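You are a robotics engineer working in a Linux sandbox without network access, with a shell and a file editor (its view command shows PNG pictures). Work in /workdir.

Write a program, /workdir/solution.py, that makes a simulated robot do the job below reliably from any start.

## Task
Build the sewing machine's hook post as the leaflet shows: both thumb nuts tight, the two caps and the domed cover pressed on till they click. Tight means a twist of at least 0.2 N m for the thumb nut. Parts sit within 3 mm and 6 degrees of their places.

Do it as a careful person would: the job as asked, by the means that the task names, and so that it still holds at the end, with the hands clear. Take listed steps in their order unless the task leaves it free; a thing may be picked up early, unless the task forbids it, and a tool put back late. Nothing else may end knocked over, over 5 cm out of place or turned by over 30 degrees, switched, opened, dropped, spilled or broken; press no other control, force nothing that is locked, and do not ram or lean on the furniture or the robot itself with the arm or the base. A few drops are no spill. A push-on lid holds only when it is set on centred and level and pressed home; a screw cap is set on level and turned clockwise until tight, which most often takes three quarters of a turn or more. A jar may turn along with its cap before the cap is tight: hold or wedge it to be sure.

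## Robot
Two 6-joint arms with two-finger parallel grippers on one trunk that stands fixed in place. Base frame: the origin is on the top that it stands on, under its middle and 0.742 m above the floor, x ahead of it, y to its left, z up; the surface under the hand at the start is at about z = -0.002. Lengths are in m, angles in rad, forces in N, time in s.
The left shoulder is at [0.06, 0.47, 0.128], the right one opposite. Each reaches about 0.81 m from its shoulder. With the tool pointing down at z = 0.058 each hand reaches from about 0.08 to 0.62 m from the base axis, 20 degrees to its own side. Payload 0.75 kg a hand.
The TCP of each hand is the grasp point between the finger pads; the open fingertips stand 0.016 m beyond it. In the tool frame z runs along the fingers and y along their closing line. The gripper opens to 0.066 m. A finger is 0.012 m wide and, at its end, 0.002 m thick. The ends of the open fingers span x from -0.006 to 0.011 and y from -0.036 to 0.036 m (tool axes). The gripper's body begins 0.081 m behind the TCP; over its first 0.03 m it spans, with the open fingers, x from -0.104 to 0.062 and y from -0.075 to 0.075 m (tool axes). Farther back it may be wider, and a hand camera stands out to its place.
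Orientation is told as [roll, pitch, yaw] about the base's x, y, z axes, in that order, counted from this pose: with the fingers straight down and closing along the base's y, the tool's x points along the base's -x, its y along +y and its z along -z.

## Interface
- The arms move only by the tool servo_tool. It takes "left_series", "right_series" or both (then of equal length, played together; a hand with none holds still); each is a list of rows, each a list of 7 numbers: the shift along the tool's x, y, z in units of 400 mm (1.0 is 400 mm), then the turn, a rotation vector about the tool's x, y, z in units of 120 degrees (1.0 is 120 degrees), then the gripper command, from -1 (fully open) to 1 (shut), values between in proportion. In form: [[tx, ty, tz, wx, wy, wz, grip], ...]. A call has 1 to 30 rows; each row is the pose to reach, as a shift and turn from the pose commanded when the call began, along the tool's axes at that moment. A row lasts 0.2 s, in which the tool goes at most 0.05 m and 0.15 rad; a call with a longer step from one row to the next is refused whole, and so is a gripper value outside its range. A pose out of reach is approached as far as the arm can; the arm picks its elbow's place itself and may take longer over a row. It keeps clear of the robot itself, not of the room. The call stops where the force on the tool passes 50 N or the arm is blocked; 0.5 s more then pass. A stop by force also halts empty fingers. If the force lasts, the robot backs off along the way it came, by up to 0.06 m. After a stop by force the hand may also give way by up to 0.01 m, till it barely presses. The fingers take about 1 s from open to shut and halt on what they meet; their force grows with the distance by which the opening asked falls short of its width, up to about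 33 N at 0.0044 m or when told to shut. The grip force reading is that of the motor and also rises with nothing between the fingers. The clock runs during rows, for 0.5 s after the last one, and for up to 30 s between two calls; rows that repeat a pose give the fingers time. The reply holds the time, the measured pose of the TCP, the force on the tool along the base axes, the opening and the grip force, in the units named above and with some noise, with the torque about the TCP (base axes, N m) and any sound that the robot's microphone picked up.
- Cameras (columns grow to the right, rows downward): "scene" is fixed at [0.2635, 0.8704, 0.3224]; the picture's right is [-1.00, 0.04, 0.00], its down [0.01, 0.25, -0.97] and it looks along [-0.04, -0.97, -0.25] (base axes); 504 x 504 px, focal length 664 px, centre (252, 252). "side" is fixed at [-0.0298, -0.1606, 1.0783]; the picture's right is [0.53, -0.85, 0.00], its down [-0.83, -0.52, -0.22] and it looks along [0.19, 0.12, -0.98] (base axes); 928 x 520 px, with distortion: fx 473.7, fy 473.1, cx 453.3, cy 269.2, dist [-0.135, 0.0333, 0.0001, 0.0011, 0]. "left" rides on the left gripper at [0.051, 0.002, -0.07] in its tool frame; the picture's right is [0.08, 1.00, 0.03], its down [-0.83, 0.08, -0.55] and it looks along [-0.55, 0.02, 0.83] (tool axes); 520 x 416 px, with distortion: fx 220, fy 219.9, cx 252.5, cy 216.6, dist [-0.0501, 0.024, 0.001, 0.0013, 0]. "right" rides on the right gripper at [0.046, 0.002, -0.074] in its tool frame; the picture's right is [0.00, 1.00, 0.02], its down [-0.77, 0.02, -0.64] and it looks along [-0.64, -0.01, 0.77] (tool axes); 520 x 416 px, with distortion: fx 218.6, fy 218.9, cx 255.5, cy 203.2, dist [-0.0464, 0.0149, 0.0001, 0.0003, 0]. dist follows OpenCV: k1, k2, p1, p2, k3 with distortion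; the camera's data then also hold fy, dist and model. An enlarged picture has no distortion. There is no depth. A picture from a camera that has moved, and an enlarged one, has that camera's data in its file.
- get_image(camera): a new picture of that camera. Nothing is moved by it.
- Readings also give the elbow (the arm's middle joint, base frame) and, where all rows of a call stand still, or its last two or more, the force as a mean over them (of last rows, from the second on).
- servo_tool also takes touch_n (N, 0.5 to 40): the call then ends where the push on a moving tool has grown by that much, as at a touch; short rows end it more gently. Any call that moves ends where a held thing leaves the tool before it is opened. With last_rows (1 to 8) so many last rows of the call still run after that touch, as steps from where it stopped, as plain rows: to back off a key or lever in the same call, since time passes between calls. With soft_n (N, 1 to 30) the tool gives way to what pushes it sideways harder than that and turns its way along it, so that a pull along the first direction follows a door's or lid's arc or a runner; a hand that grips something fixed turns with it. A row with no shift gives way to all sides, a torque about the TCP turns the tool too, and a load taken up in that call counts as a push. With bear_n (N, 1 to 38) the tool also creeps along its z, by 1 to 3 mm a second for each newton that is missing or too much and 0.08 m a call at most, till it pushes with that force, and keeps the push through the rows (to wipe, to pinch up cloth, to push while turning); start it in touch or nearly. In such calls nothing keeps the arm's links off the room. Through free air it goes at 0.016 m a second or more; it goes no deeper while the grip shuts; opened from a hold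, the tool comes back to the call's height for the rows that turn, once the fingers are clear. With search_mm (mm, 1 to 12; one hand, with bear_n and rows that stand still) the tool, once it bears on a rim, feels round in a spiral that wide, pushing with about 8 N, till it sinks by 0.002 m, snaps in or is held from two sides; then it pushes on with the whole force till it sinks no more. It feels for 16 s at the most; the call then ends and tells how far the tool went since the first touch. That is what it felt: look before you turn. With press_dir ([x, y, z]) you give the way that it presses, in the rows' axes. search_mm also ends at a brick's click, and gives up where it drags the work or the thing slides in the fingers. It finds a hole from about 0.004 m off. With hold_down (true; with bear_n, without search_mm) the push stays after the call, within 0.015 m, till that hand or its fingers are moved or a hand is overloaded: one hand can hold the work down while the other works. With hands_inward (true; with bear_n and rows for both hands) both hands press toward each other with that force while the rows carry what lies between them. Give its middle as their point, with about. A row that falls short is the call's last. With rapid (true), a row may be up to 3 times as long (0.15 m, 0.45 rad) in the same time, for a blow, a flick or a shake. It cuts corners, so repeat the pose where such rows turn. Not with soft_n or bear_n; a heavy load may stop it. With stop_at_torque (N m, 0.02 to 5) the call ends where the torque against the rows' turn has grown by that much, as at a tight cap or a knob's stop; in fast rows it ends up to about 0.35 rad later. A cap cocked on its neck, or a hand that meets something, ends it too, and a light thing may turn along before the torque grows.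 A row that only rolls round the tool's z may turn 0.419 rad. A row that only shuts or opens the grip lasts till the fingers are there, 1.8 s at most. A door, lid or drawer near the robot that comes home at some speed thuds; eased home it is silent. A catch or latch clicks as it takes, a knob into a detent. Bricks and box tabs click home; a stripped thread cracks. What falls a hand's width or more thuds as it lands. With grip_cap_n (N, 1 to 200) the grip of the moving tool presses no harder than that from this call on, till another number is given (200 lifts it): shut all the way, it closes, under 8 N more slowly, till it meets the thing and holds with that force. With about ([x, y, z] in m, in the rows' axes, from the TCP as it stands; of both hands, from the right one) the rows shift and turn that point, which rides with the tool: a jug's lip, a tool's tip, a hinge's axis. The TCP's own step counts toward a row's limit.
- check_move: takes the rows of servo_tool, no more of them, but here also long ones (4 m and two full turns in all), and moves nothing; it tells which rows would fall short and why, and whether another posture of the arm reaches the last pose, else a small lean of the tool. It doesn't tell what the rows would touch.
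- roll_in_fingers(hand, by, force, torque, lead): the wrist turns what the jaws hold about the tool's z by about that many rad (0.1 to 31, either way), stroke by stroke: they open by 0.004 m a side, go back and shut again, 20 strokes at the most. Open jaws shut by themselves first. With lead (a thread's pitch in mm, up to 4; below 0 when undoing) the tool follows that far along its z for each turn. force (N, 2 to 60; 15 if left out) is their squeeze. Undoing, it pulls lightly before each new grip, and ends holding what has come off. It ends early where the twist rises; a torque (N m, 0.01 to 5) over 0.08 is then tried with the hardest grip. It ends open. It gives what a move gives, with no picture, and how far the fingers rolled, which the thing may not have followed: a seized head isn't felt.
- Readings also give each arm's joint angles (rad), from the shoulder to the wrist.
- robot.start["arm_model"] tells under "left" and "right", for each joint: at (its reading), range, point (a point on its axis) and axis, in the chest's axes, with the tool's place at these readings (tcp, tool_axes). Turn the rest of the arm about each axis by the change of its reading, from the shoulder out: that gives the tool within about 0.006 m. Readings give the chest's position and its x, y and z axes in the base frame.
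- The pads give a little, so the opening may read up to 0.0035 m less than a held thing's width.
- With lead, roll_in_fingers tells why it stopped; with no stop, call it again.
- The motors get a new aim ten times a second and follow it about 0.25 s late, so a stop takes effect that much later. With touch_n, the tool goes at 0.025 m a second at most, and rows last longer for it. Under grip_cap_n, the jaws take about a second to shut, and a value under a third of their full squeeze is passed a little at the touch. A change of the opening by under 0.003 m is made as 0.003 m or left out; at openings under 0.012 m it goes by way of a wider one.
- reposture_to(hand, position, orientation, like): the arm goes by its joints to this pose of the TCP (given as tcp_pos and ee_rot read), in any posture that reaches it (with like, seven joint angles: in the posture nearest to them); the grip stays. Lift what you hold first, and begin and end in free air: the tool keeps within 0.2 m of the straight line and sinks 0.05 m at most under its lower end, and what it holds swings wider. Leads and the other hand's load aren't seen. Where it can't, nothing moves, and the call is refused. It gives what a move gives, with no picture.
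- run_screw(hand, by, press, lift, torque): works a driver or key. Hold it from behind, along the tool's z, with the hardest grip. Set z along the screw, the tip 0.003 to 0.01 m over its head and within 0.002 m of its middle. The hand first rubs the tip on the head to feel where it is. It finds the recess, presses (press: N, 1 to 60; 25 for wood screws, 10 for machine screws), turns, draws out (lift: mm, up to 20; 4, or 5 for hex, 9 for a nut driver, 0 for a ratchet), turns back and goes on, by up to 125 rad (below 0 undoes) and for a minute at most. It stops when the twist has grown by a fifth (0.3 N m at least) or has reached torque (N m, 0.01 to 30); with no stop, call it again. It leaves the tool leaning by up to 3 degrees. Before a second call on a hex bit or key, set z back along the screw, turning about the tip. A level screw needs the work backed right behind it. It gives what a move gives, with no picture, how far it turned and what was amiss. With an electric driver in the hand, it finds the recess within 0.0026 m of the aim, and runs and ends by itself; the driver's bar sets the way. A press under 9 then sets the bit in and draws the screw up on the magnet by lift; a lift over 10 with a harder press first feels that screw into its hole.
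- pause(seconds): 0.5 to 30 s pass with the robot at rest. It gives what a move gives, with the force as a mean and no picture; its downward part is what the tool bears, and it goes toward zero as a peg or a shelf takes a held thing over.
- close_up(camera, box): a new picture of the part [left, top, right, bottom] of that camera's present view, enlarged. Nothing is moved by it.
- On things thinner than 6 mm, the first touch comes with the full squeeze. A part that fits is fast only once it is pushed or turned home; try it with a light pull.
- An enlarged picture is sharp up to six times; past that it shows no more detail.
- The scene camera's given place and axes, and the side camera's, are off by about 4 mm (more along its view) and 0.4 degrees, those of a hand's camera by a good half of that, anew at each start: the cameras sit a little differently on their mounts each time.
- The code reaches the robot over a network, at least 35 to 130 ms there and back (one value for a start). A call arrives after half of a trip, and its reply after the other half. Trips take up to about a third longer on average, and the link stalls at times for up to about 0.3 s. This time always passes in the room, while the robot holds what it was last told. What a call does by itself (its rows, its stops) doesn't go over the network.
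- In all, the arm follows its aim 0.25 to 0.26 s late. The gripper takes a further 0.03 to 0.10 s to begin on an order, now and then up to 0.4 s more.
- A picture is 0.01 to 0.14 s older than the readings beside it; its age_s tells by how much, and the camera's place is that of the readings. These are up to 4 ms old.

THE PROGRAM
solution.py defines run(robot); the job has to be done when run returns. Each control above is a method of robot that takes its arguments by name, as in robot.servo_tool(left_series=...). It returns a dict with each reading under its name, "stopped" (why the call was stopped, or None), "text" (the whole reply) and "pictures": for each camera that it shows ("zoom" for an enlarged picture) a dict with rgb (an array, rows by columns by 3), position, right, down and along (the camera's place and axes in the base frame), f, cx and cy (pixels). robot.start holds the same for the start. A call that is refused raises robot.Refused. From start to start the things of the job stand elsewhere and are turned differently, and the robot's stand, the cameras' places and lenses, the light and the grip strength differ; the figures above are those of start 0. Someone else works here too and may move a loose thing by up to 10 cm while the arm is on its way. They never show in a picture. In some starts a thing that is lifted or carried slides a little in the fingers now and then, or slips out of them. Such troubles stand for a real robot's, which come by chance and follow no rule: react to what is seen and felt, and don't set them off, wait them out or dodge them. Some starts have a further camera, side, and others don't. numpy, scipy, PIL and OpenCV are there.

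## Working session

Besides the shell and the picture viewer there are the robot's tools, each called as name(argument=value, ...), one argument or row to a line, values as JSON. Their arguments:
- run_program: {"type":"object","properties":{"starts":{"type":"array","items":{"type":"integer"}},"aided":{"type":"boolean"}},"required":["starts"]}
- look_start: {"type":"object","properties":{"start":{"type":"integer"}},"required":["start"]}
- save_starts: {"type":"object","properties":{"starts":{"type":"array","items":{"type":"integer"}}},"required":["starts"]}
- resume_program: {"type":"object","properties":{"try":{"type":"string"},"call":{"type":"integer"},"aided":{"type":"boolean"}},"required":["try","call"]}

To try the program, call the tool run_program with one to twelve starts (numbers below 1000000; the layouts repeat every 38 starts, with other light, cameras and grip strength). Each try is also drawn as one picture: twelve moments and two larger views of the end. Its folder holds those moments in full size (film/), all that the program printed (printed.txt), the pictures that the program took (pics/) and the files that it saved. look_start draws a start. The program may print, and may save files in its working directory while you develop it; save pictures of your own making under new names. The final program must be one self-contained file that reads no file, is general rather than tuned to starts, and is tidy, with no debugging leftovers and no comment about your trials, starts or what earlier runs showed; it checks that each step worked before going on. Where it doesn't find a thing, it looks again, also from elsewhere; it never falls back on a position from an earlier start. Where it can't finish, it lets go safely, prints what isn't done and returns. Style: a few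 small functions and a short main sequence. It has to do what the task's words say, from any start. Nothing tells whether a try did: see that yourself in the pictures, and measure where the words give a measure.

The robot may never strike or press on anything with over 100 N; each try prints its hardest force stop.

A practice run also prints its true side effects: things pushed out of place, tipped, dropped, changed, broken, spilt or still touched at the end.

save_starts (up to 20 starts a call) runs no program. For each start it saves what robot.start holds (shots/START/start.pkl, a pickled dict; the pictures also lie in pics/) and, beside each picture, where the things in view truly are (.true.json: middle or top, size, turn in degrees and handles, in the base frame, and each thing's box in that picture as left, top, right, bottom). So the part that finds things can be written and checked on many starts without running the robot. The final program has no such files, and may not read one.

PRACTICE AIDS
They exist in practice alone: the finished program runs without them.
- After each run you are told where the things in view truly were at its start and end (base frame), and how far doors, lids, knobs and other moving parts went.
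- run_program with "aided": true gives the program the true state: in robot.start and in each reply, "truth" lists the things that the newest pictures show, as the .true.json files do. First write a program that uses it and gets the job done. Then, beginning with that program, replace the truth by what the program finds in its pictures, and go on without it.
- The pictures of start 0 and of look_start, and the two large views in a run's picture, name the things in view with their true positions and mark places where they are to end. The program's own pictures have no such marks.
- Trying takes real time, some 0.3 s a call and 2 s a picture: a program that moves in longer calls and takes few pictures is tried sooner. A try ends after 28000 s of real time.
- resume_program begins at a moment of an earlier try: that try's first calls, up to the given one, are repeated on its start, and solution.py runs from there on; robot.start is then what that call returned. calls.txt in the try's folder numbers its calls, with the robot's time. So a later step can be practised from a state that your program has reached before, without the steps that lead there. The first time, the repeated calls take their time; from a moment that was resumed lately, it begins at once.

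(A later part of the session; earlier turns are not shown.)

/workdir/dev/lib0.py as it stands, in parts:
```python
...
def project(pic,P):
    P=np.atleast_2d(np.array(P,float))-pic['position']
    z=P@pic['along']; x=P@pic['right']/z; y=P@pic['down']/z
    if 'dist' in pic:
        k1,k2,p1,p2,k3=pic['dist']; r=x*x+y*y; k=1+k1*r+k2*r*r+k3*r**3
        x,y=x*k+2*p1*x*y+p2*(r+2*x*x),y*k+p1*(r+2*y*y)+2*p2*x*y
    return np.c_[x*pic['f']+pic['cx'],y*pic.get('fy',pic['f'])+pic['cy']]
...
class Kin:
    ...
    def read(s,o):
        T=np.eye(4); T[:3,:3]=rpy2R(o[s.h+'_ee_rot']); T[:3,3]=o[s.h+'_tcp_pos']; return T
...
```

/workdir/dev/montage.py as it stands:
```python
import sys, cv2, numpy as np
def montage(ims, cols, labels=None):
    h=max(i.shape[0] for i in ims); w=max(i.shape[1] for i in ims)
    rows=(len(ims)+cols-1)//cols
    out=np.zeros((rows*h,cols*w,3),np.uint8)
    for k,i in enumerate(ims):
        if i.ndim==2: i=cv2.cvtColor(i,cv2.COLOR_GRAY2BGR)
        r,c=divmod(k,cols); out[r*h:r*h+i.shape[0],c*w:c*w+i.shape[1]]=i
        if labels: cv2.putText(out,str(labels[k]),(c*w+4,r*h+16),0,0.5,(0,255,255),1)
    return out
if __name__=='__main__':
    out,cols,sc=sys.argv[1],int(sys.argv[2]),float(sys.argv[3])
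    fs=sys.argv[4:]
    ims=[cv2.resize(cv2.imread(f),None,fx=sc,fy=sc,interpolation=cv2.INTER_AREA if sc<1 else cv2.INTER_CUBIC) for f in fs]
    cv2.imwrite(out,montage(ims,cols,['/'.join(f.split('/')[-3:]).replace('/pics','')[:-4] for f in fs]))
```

run_program(
  starts=[6],
  aided=true,
)

```text
start 6: the program ran to its end; ended at 392 s after 257 calls; force stops 0; side effects: none; picture: runs/006_start6/film.png
truly, at the start (base frame, m): flanged bush middle [0.198, 0.105, 0.005], turned -167.0 degrees; short feed shaft middle [0.417, -0.274, 0.065], turned -140.0 degrees; flanged bush middle [0.179, -0.016, 0.005], turned -178.0 degrees; long hook shaft middle [0.339, -0.269, 0.074], turned 166.0 degrees; post column middle [0.366, 0.26, 0.049], turned -98.0 degrees; head plate middle [0.174, -0.283, 0.007], turned 22.0 degrees; ball bearing middle [0.361, -0.128, -0.005], turned 24.0 degrees; rotary hook middle [0.096, -0.291, 0.005], turned -53.0 degrees; green bobbin middle [0.245, 0.52, -0.003], turned -177.0 degrees; feed wheel middle [0.183, 0.267, 0.01], turned 78.0 degrees; thumb nut middle [0.27, 0.428, 0.004], turned 33.0 degrees; thumb nut middle [0.064, 0.213, 0.004], turned 55.0 degrees; bobbin cap middle [0.323, -0.011, -0.004], turned 150.0 degrees; needle plate cap middle [-0.047, -0.095, -0.001], turned -116.0 degrees; domed cover middle [0.113, -0.008, 0.013], turned -26.0 degrees; leaflet middle [0.529, 0.088, 0.13], turned -92.0 degrees
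truly, at the end (base frame, m): flanged bush middle [0.198, 0.105, 0.005], turned -167.0 degrees; short feed shaft middle [0.417, -0.274, 0.065], turned -140.0 degrees; flanged bush middle [0.179, -0.016, 0.005], turned -178.0 degrees; long hook shaft middle [0.339, -0.269, 0.074], turned 166.0 degrees; post column middle [0.366, 0.26, 0.049], turned -98.0 degrees; head plate middle [0.174, -0.283, 0.007], turned 22.0 degrees; ball bearing middle [0.361, -0.128, -0.005], turned 24.0 degrees; rotary hook middle [0.096, -0.291, 0.005], turned -53.0 degrees; green bobbin middle [0.245, 0.52, -0.003], turned -177.0 degrees; feed wheel middle [0.183, 0.267, 0.01], turned 78.0 degrees; thumb nut middle [0.27, 0.428, 0.004], turned 33.0 degrees; thumb nut middle [0.064, 0.213, 0.004], turned 55.0 degrees; bobbin cap middle [0.323, -0.011, -0.004], turned 150.0 degrees; needle plate cap middle [-0.047, -0.095, -0.001], turned -116.0 degrees; domed cover middle [0.113, -0.008, 0.013], turned -26.0 degrees; slotted block middle [0.185, 0.266, -0.001], turned -102.0 degrees
refused 546 is not a number from 0 to 504
-1 0.0661 0.0
-0.5 0.0499 0.1
0 0.0331 0.1
0.5 0.0171 0.1
1 0.0 25.6
-1 0.0661 0.1
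oor left 9
oor right 8
plain [6.  4.4 2.5 2.4 0.6 0.5 0.4] [-0.1  0.   0.3]
plain [8.5 7.2 0.9 1.2 1.2 1.2 1.2] [ 0.1 -0.1 -1.2]
plain [5.2 0.6 0.6 0.7 0.7 0.6 0.6] [-0.2  0.5 -0.2]
plain [9.4 7.4 1.4 1.7 1.7 1.9 1.4] [-0.1  0.1  1.3]
hold [4.8 0.4 0.6 0.7 0.7 0.7 0.7] [-0.5  0.4  0.3]
hold [5.1 0.8 0.7 0.6 1.4 1.1 1.2] [-0.4  0.4 -1. ]
hold [9.7 6.1 2.  2.  1.9 2.1 2.1] [-0.   0.3 -2.1]
hold [7.1 7.7 2.8 2.8 3.2 1.8 1.3] [0.5 1.  0.8]
dither [4.4 3.2 1.7 0.5 1.5 2.  0.6] [-0.   0.3 -0.6]
dither [2.4 3.3 0.7 1.3 0.7 0.6 0.8] [ 0.2 -0.4  0.7]
dither [5.2 3.9 0.9 1.3 0.7 1.4 0.9] [0.3 0.5 0.7]
dither [ 9.8 10.   1.   1.6  0.2  2.   1.4] [-0.7 -0.4 -1.2]
dither2 [9.9 7.5 1.4 1.6 1.6 1.8 1.9] [ 0.   0.4 -1.9]
dither2 [6.5 7.  1.2 1.6 0.6 0.6 0.6] [0.1 0.6 0. ]
dither2 [9.  6.5 0.8 1.6 1.  0.5 0. ] [ 0. -0. -0.]
dither2 [8.6 5.3 1.9 0.5 0.8 1.  2.3] [ 0.9  0.  -2.1]
```

```bash
cd /workdir; python3 - <<'E'
import sys; sys.path.insert(0,'/workdir/dev')
from lib0 import *
from montage import montage
out,st=pickle.load(open('runs/006_start6/z.pkl','rb'))
print([(i,c,t) for i,(c,t,p,o) in enumerate(out) if t!='cal'])
g=lambda i:(255*(out[i][2]['rgb'][...,::-1]/255.)**0.6).astype(np.uint8)
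gi=[i for i,x in enumerate(out) if x[1]=='grip']; fi=[i for i,x in enumerate(out) if x[1]=='fingers']; ci=[i for i,x in enumerate(out) if x[1]=='cal']
sel=gi[:4]+[gi[6],gi[8]]+[fi[0],fi[2],fi[4]]+ci[0:6:2]
cv2.imwrite('tmp/m1.png',montage([g(i) for i in sel],4,sel))
E
```

```text
[(0, 'scene', 'base'), (1, 'scene', 'base'), (2, 'scene', 'base'), (3, 'scene', 'base'), (4, 'scene', 'column'), (5, 'scene', 'wheel'), (6, 'side', 'base'), (7, 'side', 'base'), (8, 'side', 'base'), (9, 'side', 'base'), (10, 'side', 'column'), (11, 'side', 'shafts'), (12, 'side', 'wheel'), (13, 'scene', 'grip'), (14, 'scene', 'grip'), (15, 'scene', 'grip'), (16, 'scene', 'grip'), (17, 'left', 'fingers'), (18, 'scene', 'grip'), (19, 'left', 'fingers'), (20, 'scene', 'grip'), (21, 'left', 'fingers'), (22, 'scene', 'grip'), (23, 'left', 'fingers'), (24, 'scene', 'grip'), (25, 'left', 'fingers'), (26, 'scene', 'grip'), (27, 'left', 'fingers'), (28, 'scene', 'grip')]
```

View /workdir/tmp/m1.png

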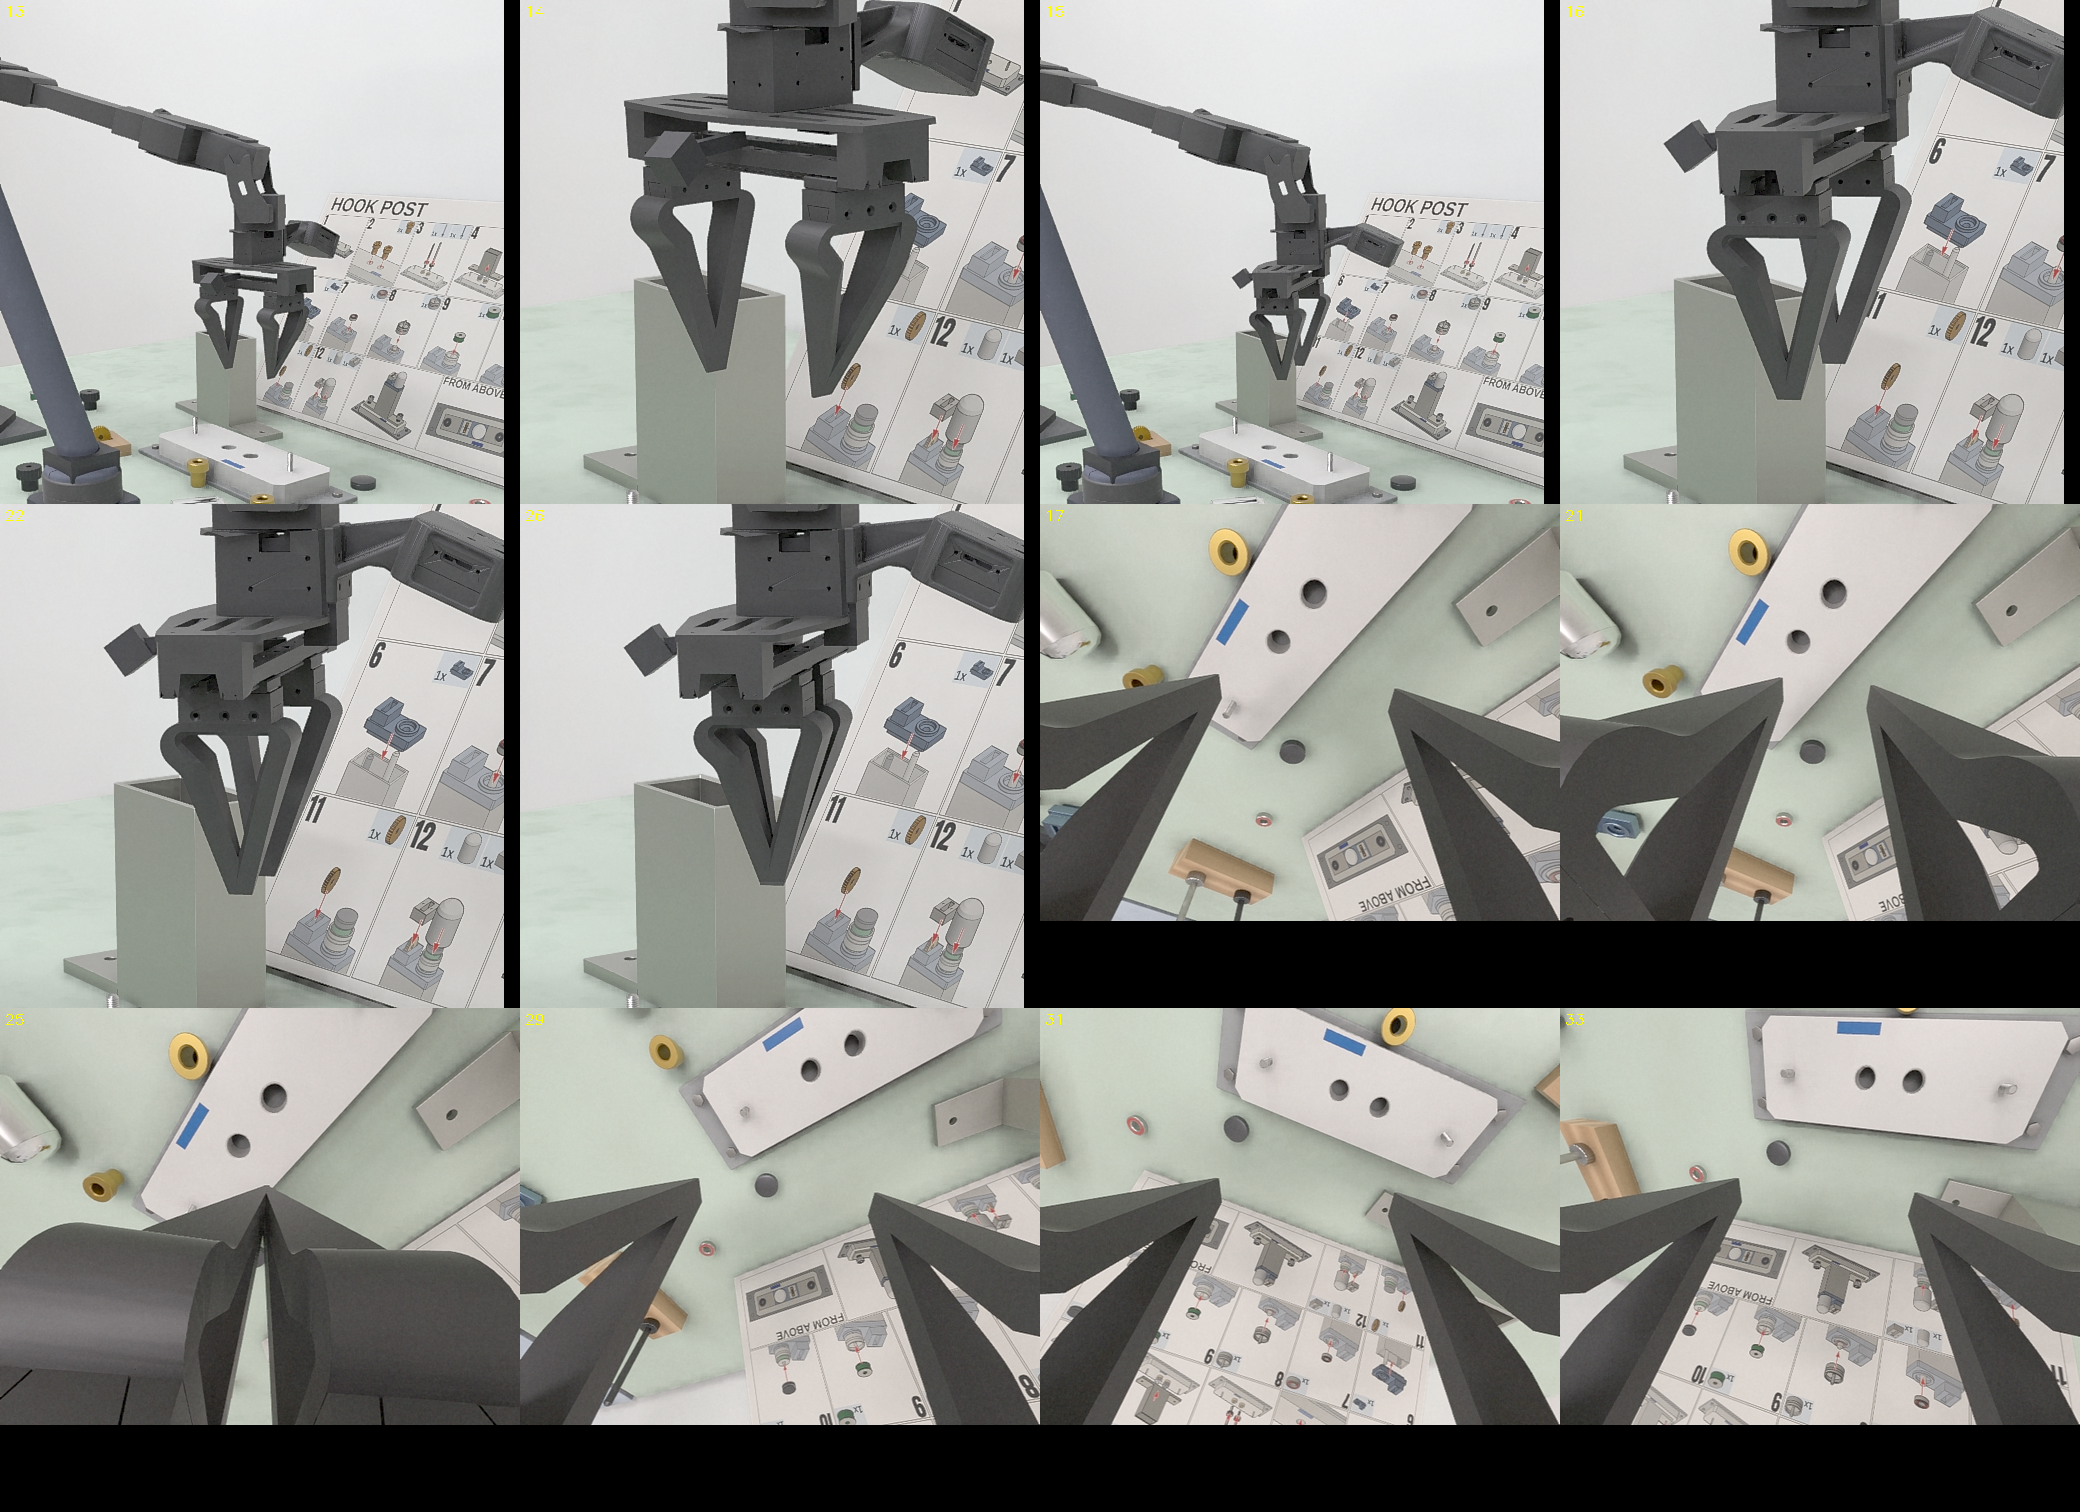

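```bash
cd /workdir
python3 - <<'E'
import sys; sys.path.insert(0,'/workdir/dev')
from lib0 import *
from montage import montage
out,st=pickle.load(open('runs/006_start6/z.pkl','rb'))
def rect(p,c,ex,ey,w,h,k,s=0.985):
    u,v=np.meshgrid((np.arange(w*k)/k-w/2),-(np.arange(h*k)/k-h/2))
    P=np.array(c)+(u[...,None]*np.array(ex)+v[...,None]*np.array(ey))*1e-3*s
    uv=project(p,P.reshape(-1,3)).reshape(*u.shape,2).astype(np.float32)
    im=cv2.remap(p['rgb'][...,::-1],uv[...,0],uv[...,1],cv2.INTER_CUBIC); g=im.copy()
    for x in range(-w//20*10,w//2,10):
        cv2.line(g,(int((x+w/2)*k),0),(int((x+w/2)*k),h*k),(0,0,255),1); cv2.putText(im,str(x),(int((x+w/2)*k),10),0,.35,(0,0,0))
    for y in range(-h//20*10,h//2,10):
        cv2.line(g,(0,int((h/2-y)*k)),(w*k,int((h/2-y)*k)),(0,0,255),1); cv2.putText(im,str(y),(0,int((h/2-y)*k)),0,.35,(0,0,0))
    return cv2.addWeighted(im,.8,g,.2,0)
a=np.radians(-90); ex=[np.cos(a),np.sin(a),0]; ey=[-np.sin(a),np.cos(a),0]
A=rect(out[6][2],[0.265,0.105,0.022],ex,ey,300,120,5)
a=np.radians(-98); ex=[np.cos(a),np.sin(a),0]; ey=[-np.sin(a),np.cos(a),0]
B=rect(out[10][2],[0.366,0.26,-0.001],ex,ey,200,70,5); C=rect(out[10][2],[0.366,0.26,0.105],ex,ey,100,70,5)
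D=np.hstack([cv2.resize(out[11][2]['rgb'][...,::-1],(903,504)),out[2][2]['rgb'][...,::-1]])
cv2.imwrite('tmp/m1.png',np.vstack([A,np.hstack([B,C]),np.pad(D,((0,0),(0,1500-D.shape[1]),(0,0)))]))
E
```

```text
(no output)
```

View /workdir/tmp/m1.png

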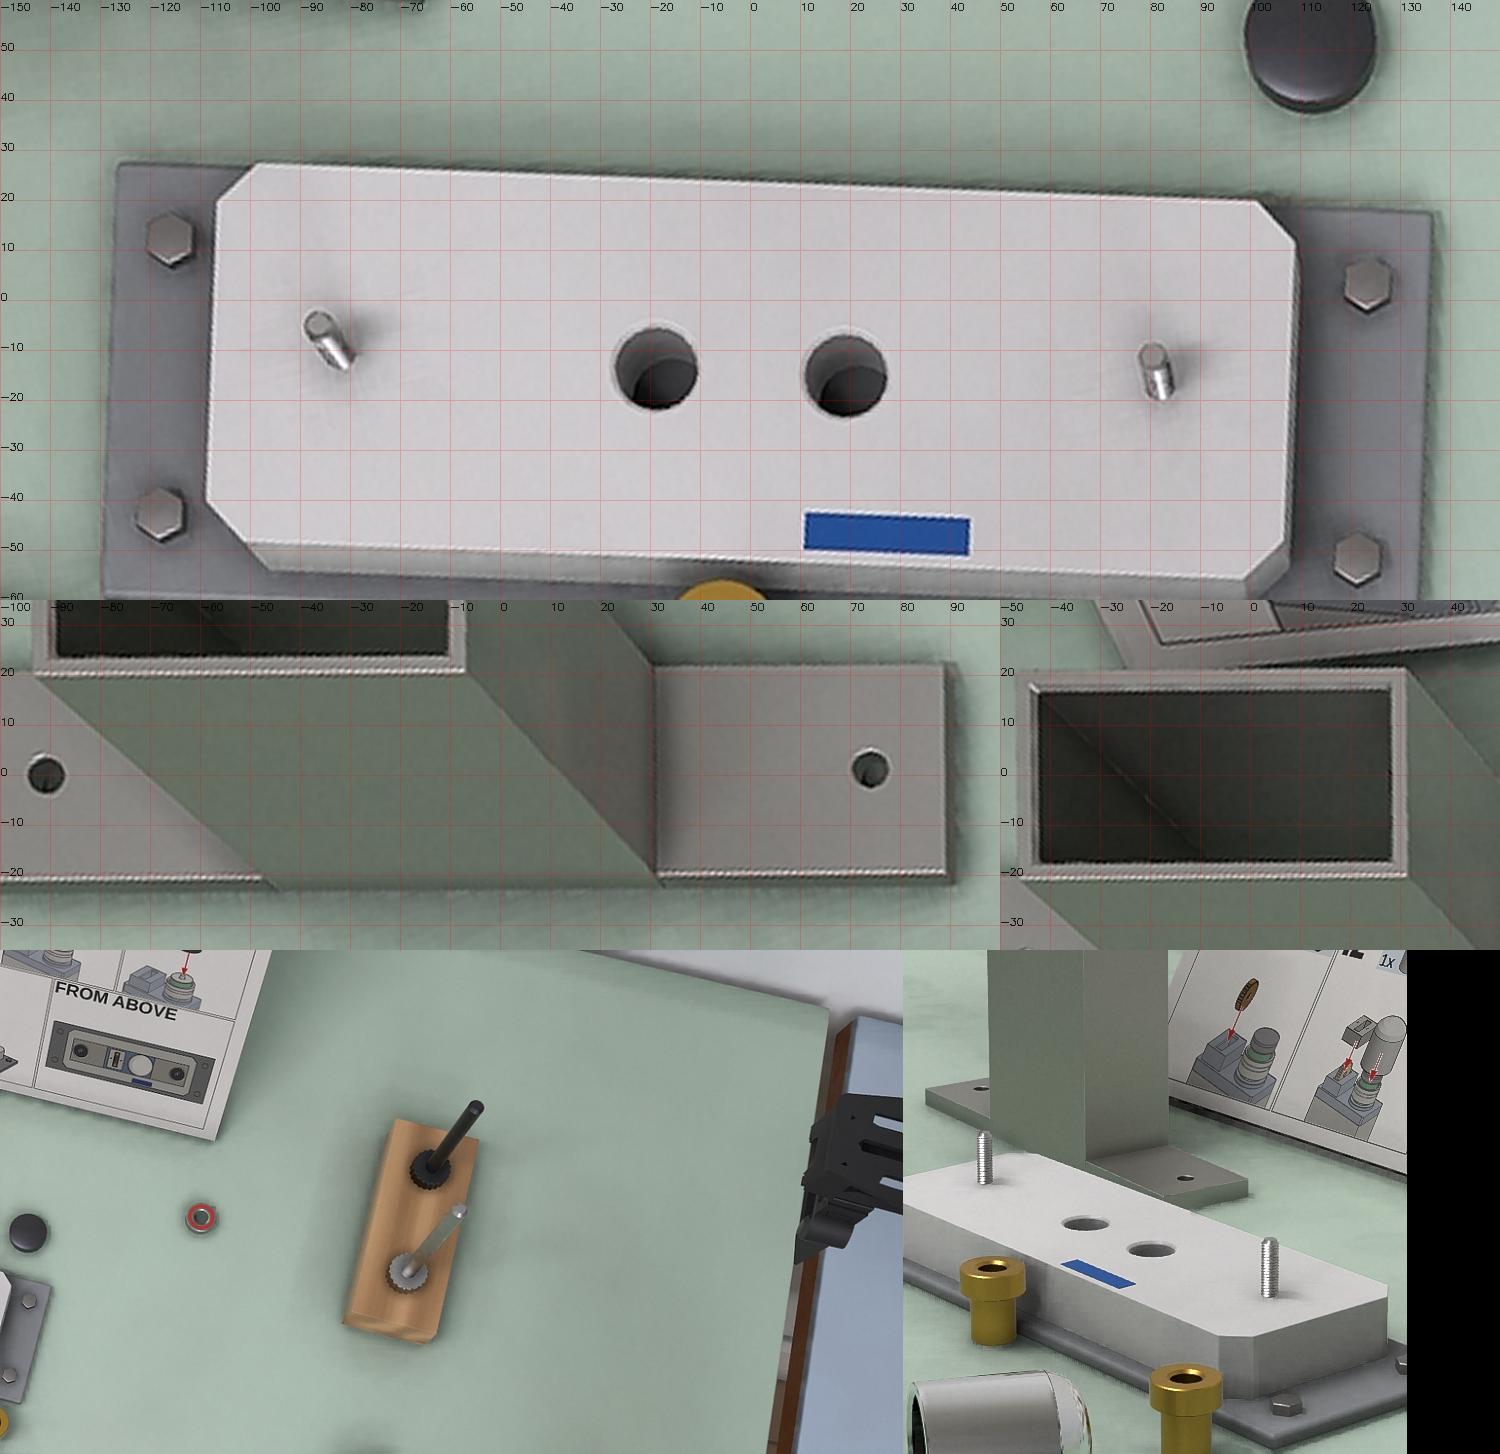

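```bash
cd /workdir; mkdir -p dev/src; cat > dev/src/a_head.py <<'E'
"""Builds the sewing machine's hook post with two arms and their hand cameras."""
import itertools
from dataclasses import dataclass
import pickle, time, traceback  #D

import cv2
import numpy as np
from numpy.linalg import inv, norm
from scipy.optimize import least_squares
from scipy.spatial import ConvexHull
from scipy.spatial.transform import Rotation

MM, DEG = 1e-3, np.pi / 180
X, Y, Z = np.eye(3)


class Trouble(Exception):
    """A step did not work out."""


# ---------------------------------------------------------------- poses

def pose(place=(0, 0, 0), turn=(0, 0, 0)):
    """A 4 x 4 pose from a place and a rotation vector or matrix."""
    turn, result = np.asarray(turn, float), np.eye(4)
    result[:3, :3] = turn if turn.ndim == 2 else cv2.Rodrigues(turn)[0]
    result[:3, 3] = place
    return result


def carry(by, points):
    """Points moved by one pose, or by each of a stack of poses."""
    points = np.asarray(points, float)
    shift = by[..., :3, 3] if points.ndim == 1 else by[..., None, :3, 3]
    return points @ np.swapaxes(by[..., :3, :3], -1, -2) + shift


def gap(a, b):
    """The shift and the rotation vector that lead from pose b to pose a."""
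    return np.r_[a[:3, 3] - b[:3, 3], Rotation.from_matrix(a[:3, :3] @ b[:3, :3].T).as_rotvec()]


def nudge(start, step):
    """A pose shifted and turned about its own origin; the reverse of gap."""
    return pose(start[:3, 3] + step[:3], pose(turn=step[3:])[:3, :3] @ start[:3, :3])


def unit(v):
    return v / np.maximum(norm(v, axis=-1, keepdims=True), 1e-12)


def swing(a, b):
    """The shortest rotation vector that takes direction a to direction b."""
    axis = np.cross(a, b)
    return unit(axis) * np.arctan2(norm(axis), a @ b)


def spread(shift_mm, turn_deg):
    """Six standard deviations of a pose."""
    return np.r_[np.broadcast_to(shift_mm, 3) * MM, np.broadcast_to(turn_deg, 3) * DEG]


E
cat > dev/src/b_shape.py <<'E'
# ---------------------------------------------------------------- shapes

class Shape:
    """Short pieces of edge (middle, run, the two faces' normals) and signed convex solids."""

    def __init__(self, edges, solids):
        self.edges, self.solids = edges, solids

    def __add__(self, other):
        return Shape(np.concatenate([self.edges, other.edges]), self.solids + other.solids)

    def moved(self, by=np.eye(4), scale=1.0):
        edges = self.edges * np.array([scale, scale, 1, 1])[:, None] @ by[:3, :3].T
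        edges[:, 0] += by[:3, 3]
        back = inv(by)
        return Shape(edges, [(sign, planes * [1, 1, 1, scale] @ back, carry(by, corners * scale))
                             for sign, planes, corners in self.solids])

    def at(self, *places):
        copies = [self.moved(pose(np.array(p) * MM)) for p in places]
        return sum(copies[1:], copies[0])

    def blank(self):
        """The same bulk with no edges to look for."""
        return Shape(self.edges[:0], self.solids)

    def facing(self, eye):
        """Which edges show from the eye as an outline or a crease, if nothing hides them."""
        middle, _, one, two = self.edges.transpose(1, 0, 2)
        sight = eye[..., None, :] - middle
        a, b = (sight * one).sum(-1) > 0, (sight * two).sum(-1) > 0
        return (a != b) | (a & ((one * two).sum(-1) < 0.8))

    def thickness(self, points, eye):
        """How much material lies between each point and the eye."""
        total, length = np.zeros(len(points)), norm(eye - points, axis=1)
        rays = (points - eye) / length[:, None]
        for sign, planes, corners in self.solids:
            middle = corners.mean(0)
            reach = ((middle - eye) ** 2).sum() - ((corners - middle) ** 2).sum(1).max()
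            near = np.flatnonzero((rays @ (middle - eye)) ** 2 > reach)
            rate = rays[near] @ planes[:, :3].T + 1e-12
            meet = -(planes[:, :3] @ eye + planes[:, 3]) / rate
            enter = np.where(rate < 0, meet, 0).max(1, initial=0)
            leave = np.minimum(np.where(rate > 0, meet, 9).min(1), length[near])
            total[near] += sign * np.maximum(leave - enter, 0)
        return total


def loft(rings):
    """A skin over rings of corners (mm) that run up the outside and down the inside."""
    rings = np.array(rings, float) * MM
    ahead = np.roll(rings, -1, 1)
    faces = unit(np.cross(ahead[:-1] - rings[1:], ahead[1:] - rings[:-1]))
    lids = np.broadcast_to(Z, faces[:1].shape)
    through = len(rings) > 2 and rings[-1, 0, 2] == rings[0, 0, 2]
    skin = np.concatenate([-lids, faces, -lids if through else lids])
    lines = np.concatenate([np.stack([rings, ahead, skin[:-1], skin[1:]], 2),
                            np.stack([rings[:-1], rings[1:], faces, np.roll(faces, 1, 1)], 2)])
    edges = []
    for a, b, one, two in lines.reshape(-1, 4, 3):
        count = int(norm(b - a) / (2.7 * MM)) + 1 if one @ two < 0.99999 else 0
        count = COUNTS(count)  #D
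        edges += [[a + (b - a) * (k + 0.5) / count, (b - a) / count, one, two] for k in range(count)]
    solids = [hull(np.concatenate([low, high]), np.sign(high[0, 2] - low[0, 2]))
              for low, high in zip(rings, rings[1:]) if abs(high[0, 2] - low[0, 2]) > 0.2 * MM]
    return Shape(np.array(edges), solids)


COUNTS = lambda c: c  #D
def hull(corners, sign=1):
    return sign, np.unique(ConvexHull(corners).equations.round(7), axis=0), corners


def lathe(*profile, sides=48):
    """A turned shape from (radius, height) pairs."""
    angles = np.arange(sides) * 2 * np.pi / sides
    return loft([[(-r * np.sin(a), r * np.cos(a), z) for a in angles] for r, z in profile])


def block(*levels, cut=0.0):
    """A box-like shape from (half length, half width, height) levels, its corners cut."""
    def ring(x, y, z):
        half = [(x, cut - y), (x, y - cut), (x - cut, y), (cut - x, y)] if cut else [(x, -y), (x, y)]
        return [(s * u, s * v, z) for s in (1, -1) for u, v in half]
    return loft([ring(*level) for level in levels])


def mark(flat):
    """A painted outline on an upward face."""
    flat.edges[:, 2:] = 0.8 * Z
    return flat


E
cat > dev/src/d_vision.py <<'E'
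# ---------------------------------------------------------------- seeing

class View:
    """An undistorted picture, the pose of its camera, and what stands in its way."""

    def __init__(self, picture, camera, screens=()):
        self.rgb, self.f, self.camera = picture["rgb"], picture["f"], camera
        self.centre = np.array([picture["cx"], picture["cy"]]) - 0.5
        self.size = np.array(self.rgb.shape[1::-1])
        self.screens = [s.moved(inv(camera)) for s in screens]
        self.tone = cv2.GaussianBlur(np.sqrt(self.rgb.astype(np.float32) + 8), (0, 0), 0.7)
        self.maps = {}

    @property
    def eye(self):
        return self.camera[:3, 3]

    def project(self, points):
        local = (points - self.eye) @ self.camera[:3, :3]
        return local[..., :2] / np.maximum(local[..., 2:], MM) * self.f + self.centre

    def inside(self, pixels, margin=3):
        return ((pixels > margin) & (pixels < self.size - 1 - margin)).all(-1)

    def shows(self, points, shapes):
        """Which points lie in the picture and are hidden by none of the shapes."""
        seen = self.inside(self.project(points))
        for screen in self.screens:
            seen[seen] = screen.thickness(carry(inv(self.camera), points[seen]), np.zeros(3)) < 0.5 * MM
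        for shape in shapes:
            seen[seen] = shape.thickness(points[seen], self.eye) < 0.5 * MM
        return seen

    def visible(self, shape, others=()):
        seen = shape.facing(self.eye)
        seen[seen] = self.shows(shape.edges[seen, 0], [shape, *others])
        return seen

    def strokes(self, middle, run):
        """Pixel, direction and length in the picture of pieces of edge."""
        step = self.project(middle + run / 2) - self.project(middle - run / 2)
        return self.project(middle), unit(step), norm(step, axis=-1)

    def crossings(self, pixels, along, reach):
        """Offsets and strengths of the picture's edges across each stroke."""
        steps = np.arange(-reach - 2, reach + 3)
        line = pixels[:, None] + steps[:, None] * (along[:, None, ::-1] * [-1, 1])
        left, middle, right = (cv2.remap(self.tone, (line + k * along[:, None]).astype(np.float32), None,
                                         cv2.INTER_LINEAR, borderMode=cv2.BORDER_REPLICATE) for k in (-2, 0, 2))
        mean = (left + middle + right) / 3
        slope = norm(mean[:, 2:] - mean[:, :-2], axis=2) / 2
        askew = norm(right - left, axis=2)[:, 2:-2] / 4
        before, here, after = slope[:, :-2], slope[:, 1:-1], slope[:, 2:]
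        peak = (here >= before) & (here > after)
        offset = steps[2:-2] + peak * (after - before) / np.maximum(4 * here - 2 * before - 2 * after, 1e-6)
        return offset, peak * here ** 2 / (here ** 2 + FAINT ** 2 + 4 * askew ** 2)


FAINT = 0.12


@dataclass
class Match:
    pose: np.ndarray
    quality: float
    information: np.ndarray
    length: float


def fit(views, shape, start, doubt, others=(), blur=6.0):
    """Refine a shape's pose until its edges lie on those of the pictures.

    doubt holds the start pose's standard deviations along and about the shape's own axes.
    """
    now, prior = start, np.diag(np.asarray(doubt, float) ** -2)
    widths = np.geomspace(blur, 0.8, max(2, int(np.log2(blur) * 1.5) + 1))
    for stage, width in enumerate(widths):
        if stage in (0, len(widths) // 2):
            placed = shape.moved(now)
            chosen = [(v, shape.edges[v.visible(placed, others)]) for v in views]
        probes = [Probe(v, edges, now, int(3 * width) + 2) for v, edges in chosen if len(edges) > 5]
        if not probes:
            return Match(start, 0.0, np.zeros((6, 6)), 0.0)
        for _ in range(4):
            slopes, misses, weights, lengths = map(np.concatenate, zip(*(p.pull(now, width) for p in probes)))
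            pulls = slopes.T * weights * np.minimum(lengths, 12) / 12 / width ** 2
            information = pulls @ slopes
            step = np.linalg.solve(information + prior, pulls @ misses + prior @ gap(inv(now) @ start, np.eye(4)))
            now = now @ pose(step[:3], step[3:])
    return Match(now, weights @ lengths / lengths.sum(), information, lengths.sum())


class Probe:
    """The edges that one picture offers near those of a shape."""

    def __init__(self, view, edges, start, reach):
        self.view, self.points = view, edges[:, 0]
        self.pixels, along, self.lengths = view.strokes(carry(start, self.points), edges[:, 1] @ start[:3, :3].T)
        self.across = along[:, ::-1] * [-1, 1]
        self.offsets, self.strengths = view.crossings(self.pixels, along, reach)

    def pull(self, now, width):
        """For each piece of edge: its slope against the pose, its miss, its weight and its length."""
        view, rows = self.view, np.arange(len(self.points))
        relative = inv(view.camera) @ now
        local = carry(relative, self.points)
        depth = np.maximum(local[:, 2:], MM)
        flat = local[:, :2] / depth
        misses = self.offsets - ((flat * view.f + view.centre - self.pixels) * self.across).sum(1)[:, None]
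        weights = self.strengths * np.exp(-0.5 * (misses / (1.3 * width)) ** 2)
        best = weights.argmax(1)
        slope = np.c_[self.across, -(self.across * flat).sum(1)] * view.f / depth @ relative[:3, :3]
        return np.c_[slope, np.cross(self.points, slope)], misses[rows, best], weights[rows, best], self.lengths


def camera_pose(picture):
    axes = np.column_stack([picture[k] for k in ("right", "down", "along")])
    return pose(picture["position"], Rotation.from_matrix(axes).as_matrix())


def overlay(view, shapes, others=(), k=1):  #D
    im = np.ascontiguousarray((255 * (view.rgb[..., ::-1] / 255.) ** 0.7).astype(np.uint8))  #D
    im = cv2.resize(im, None, fx=k, fy=k, interpolation=cv2.INTER_CUBIC)  #D
    for i, s in enumerate(shapes):  #D
        e = s.edges[view.visible(s, [o for o in [*shapes, *others] if o is not s])]  #D
        for a, b in zip(view.project(e[:, 0] - e[:, 1] * .2), view.project(e[:, 0] + e[:, 1] * .2)):  #D
            cv2.line(im, tuple((((a + .5) * k - .5) * 16).astype(int)), tuple((((b + .5) * k - .5) * 16).astype(int)), [(0, 0, 255), (255, 0, 255), (0, 255, 255), (255, 128, 0)][i % 4], 1, cv2.LINE_AA, 4)  #D
    return im  #D
E
cat > dev/dims.py <<'E'
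"""dev: fit numbers in a shape expression. numbers written as [12.5] are free; [a=12.5] named, reuse with [a]"""
import re,sys,glob
sys.path.insert(0,'/workdir/dev')
for f in ['a_head','b_shape','d_vision']: exec(open(f'/workdir/dev/src/{f}.py').read())
from montage import montage
np.set_printoptions(precision=2,suppress=True,linewidth=200)
class Param:
    def __init__(s,expr):
        s.v=[]; names={}
        def rep(m):
            t=m.group(1)
            if t in names: return '{%d}'%names[t]
            if '=' in t: n,t=t.split('='); names[n]=len(s.v)
            s.v.append(float(t)); return '{%d}'%(len(s.v)-1)
        s.t=re.sub(r'<([-\w.=]+)>',rep,expr); s.v=np.array(s.v); s.v0=s.v.copy(); s.counts=None
    def shape(s,v=None):
        global COUNTS
        v=s.v if v is None else v
        if s.counts is None:
            s.counts=[]; COUNTS=lambda c:(s.counts.append(c),c)[1]
        else:
            it=iter(s.counts); COUNTS=lambda c:next(it)
        r=eval(s.t.format(*['(%r)'%float(x) for x in v])); COUNTS=lambda c:c
        return r
    def __str__(s): return s.t.format(*['%g'%round(x,2) for x in s.v])
def fit_dims(P,items,widths=(4,3,2,1.5,1,.8,.8),prior=1.0):
    """items: [view,pose,doubt,others]"""
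    starts=[it[1].copy() for it in items]
    for w in widths:
        sh=P.shape(); n=len(P.v)
        dP=np.stack([(P.shape(P.v+0.01*e).edges[:,0]-sh.edges[:,0])/0.01 for e in np.eye(n)],-1)
        pr=[]
        for it in items:
            m=it[0].visible(sh.moved(it[1]),it[3]); pr.append((m,Probe(it[0],sh.edges[m],it[1],int(3*w)+2) if m.sum()>5 else None))
        for _ in range(4):
            H=np.eye(n)/prior**2; g=(P.v0-P.v)/prior**2; back=[]; Q=[]
            for it,(m,p),st in zip(items,pr,starts):
                if p is None: Q.append(0); continue
                J,r,wt,L=p.pull(it[1],w); Q.append(wt@L/L.sum()); wt=wt*np.minimum(L,12)/12/w**2
                Jp=np.einsum('ij,ijk->ik',J[:,:3],dP[m]); Pi=np.diag(it[2]**-2.)
                A=inv((J.T*wt)@J+Pi); B=(J.T*wt)@Jp; a=(J.T*wt)@r+Pi@gap(inv(it[1])@st,np.eye(4))
                H+=(Jp.T*wt)@Jp-B.T@A@B; g+=(Jp.T*wt)@r-B.T@A@a; back.append((it,m,p,A,B,a))
            d=np.linalg.solve(H,g); P.v=P.v+d
            for it,m,p,A,B,a in back:
                s=A@(a-B@d); it[1]=it[1]@pose(s[:3],s[3:]); p.points=p.points+dP[m]@d
    print('quality',np.array(Q)); print('sd',np.sqrt(np.diag(inv(H)))); print(P)
    return np.array(Q)
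def multi(view,sh,T,doubt,n=12,jit=None,others=(),blur=12,seed=0):
    rng=np.random.default_rng(seed); best=None; jit=doubt if jit is None else jit
    for k in range(n):
        s=rng.normal(0,1,6)*jit*(k>0); m=fit([view],sh,T@pose(s[:3],s[3:]),doubt,others,blur)
        if best is None or m.quality>best.quality: best=m
    return best
FINGER=loft([[(6,0,16),(-6,0,16),(-6,2.5,16),(6,2.5,16)][::-1],[(30,0,-50),(-26,0,-50),(-26,28,-50),(30,28,-50)][::-1]][::-1])
def fingers(T,w):
    f=FINGER.moved(pose([0,w/2,0])); return [f.moved(T),f.moved(T@np.diag([1.,-1,1,1]))]
E
cat > dev/t_base.py <<'E'
exec(open('/workdir/dev/dims.py').read())
from lib0 import Kin
out,st=pickle.load(open('runs/006_start6/z.pkl','rb'))
P=Param("block((<a=134>,<b=45>,0),(<a>,<b>,<p=5>))+block((<c=109>,<d=38>,<p>),(<c>,<d>,<h=30>),cut=<8>)+lathe((<9>,<h>),(<r=8.3>,<29>)).at((19,0,0),(-19,0,0))+lathe((8.3,29),(8.3,6)).blank().at((19,0,0),(-19,0,0))+lathe((<s=3>,<h>),(<s>,<50>),(<2.2>,<51>)).at((82,0,0),(-82,0,0))+mark(block((<16.3>,<3.8>,<h>))).at((<29.5>,<-31.5>,0))+lathe((<e=5.5>,<p>),(<e>,<9>),sides=6).at((<x=122>,<y=28>,0),(-<x>,<y>,0),(<x>,-<y>,0),(-<x>,-<y>,0))")
sh=P.shape(); T=pose([0.251,0.106,-0.008],[0,0,-92*DEG]); items=[]
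for i in [0,1,2,3,6,7,8,9]:
    v=View(out[i][2],camera_pose(out[i][2])); t=time.time()
    m=multi(v,sh,T,spread(20,2),6,spread(4,.5),blur=16); print(i,m.quality,time.time()-t); items.append([v,m.pose,spread(20,2),[]])
fit_dims(P,items); sh=P.shape()
ids=[]
for i,(c,t,p,o) in enumerate(out):
    if t!='cal': continue
    K=Kin(st,c); v=View(p,camera_pose(p),fingers(K.read(o),0.066))
    if p['f']<300: m=multi(v,sh,T,spread(20,5),8,spread(10,2),blur=16)
    else: m=fit([v],sh,m.pose,spread(5,2))
    if m.quality>0.4: items.append([v,m.pose,spread(20,5),[]]); ids.append(i)
    else: print('bad',i,m.quality)
fit_dims(P,items); sh=P.shape()
pickle.dump([(i,fit([it[0]],sh,it[1],it[2],blur=2).__dict__) for i,it in zip(ids,items[8:])],open('tmp/cal6.pkl','wb'))
cv2.imwrite('tmp/m1.png',montage([overlay(it[0],[sh.moved(it[1])])[:504,:520] for it in [items[k] for k in [0,2,6,8,9,13]]],3))
E
time python3 dev/t_base.py
```

```text
Traceback (most recent call last):
  File "/workdir/dev/t_base.py", line 5, in <module>
    sh=P.shape(); T=pose([0.251,0.106,-0.008],[0,0,-92*DEG]); items=[]
  File "<string>", line 23, in shape
  File "<string>", line 1, in <module>
  File "<string>", line 86, in block
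  File "<string>", line 58, in loft
ValueError: all input arrays must have the same shape

real	0m0.449s
user	0m0.542s
sys	0m0.053s
```

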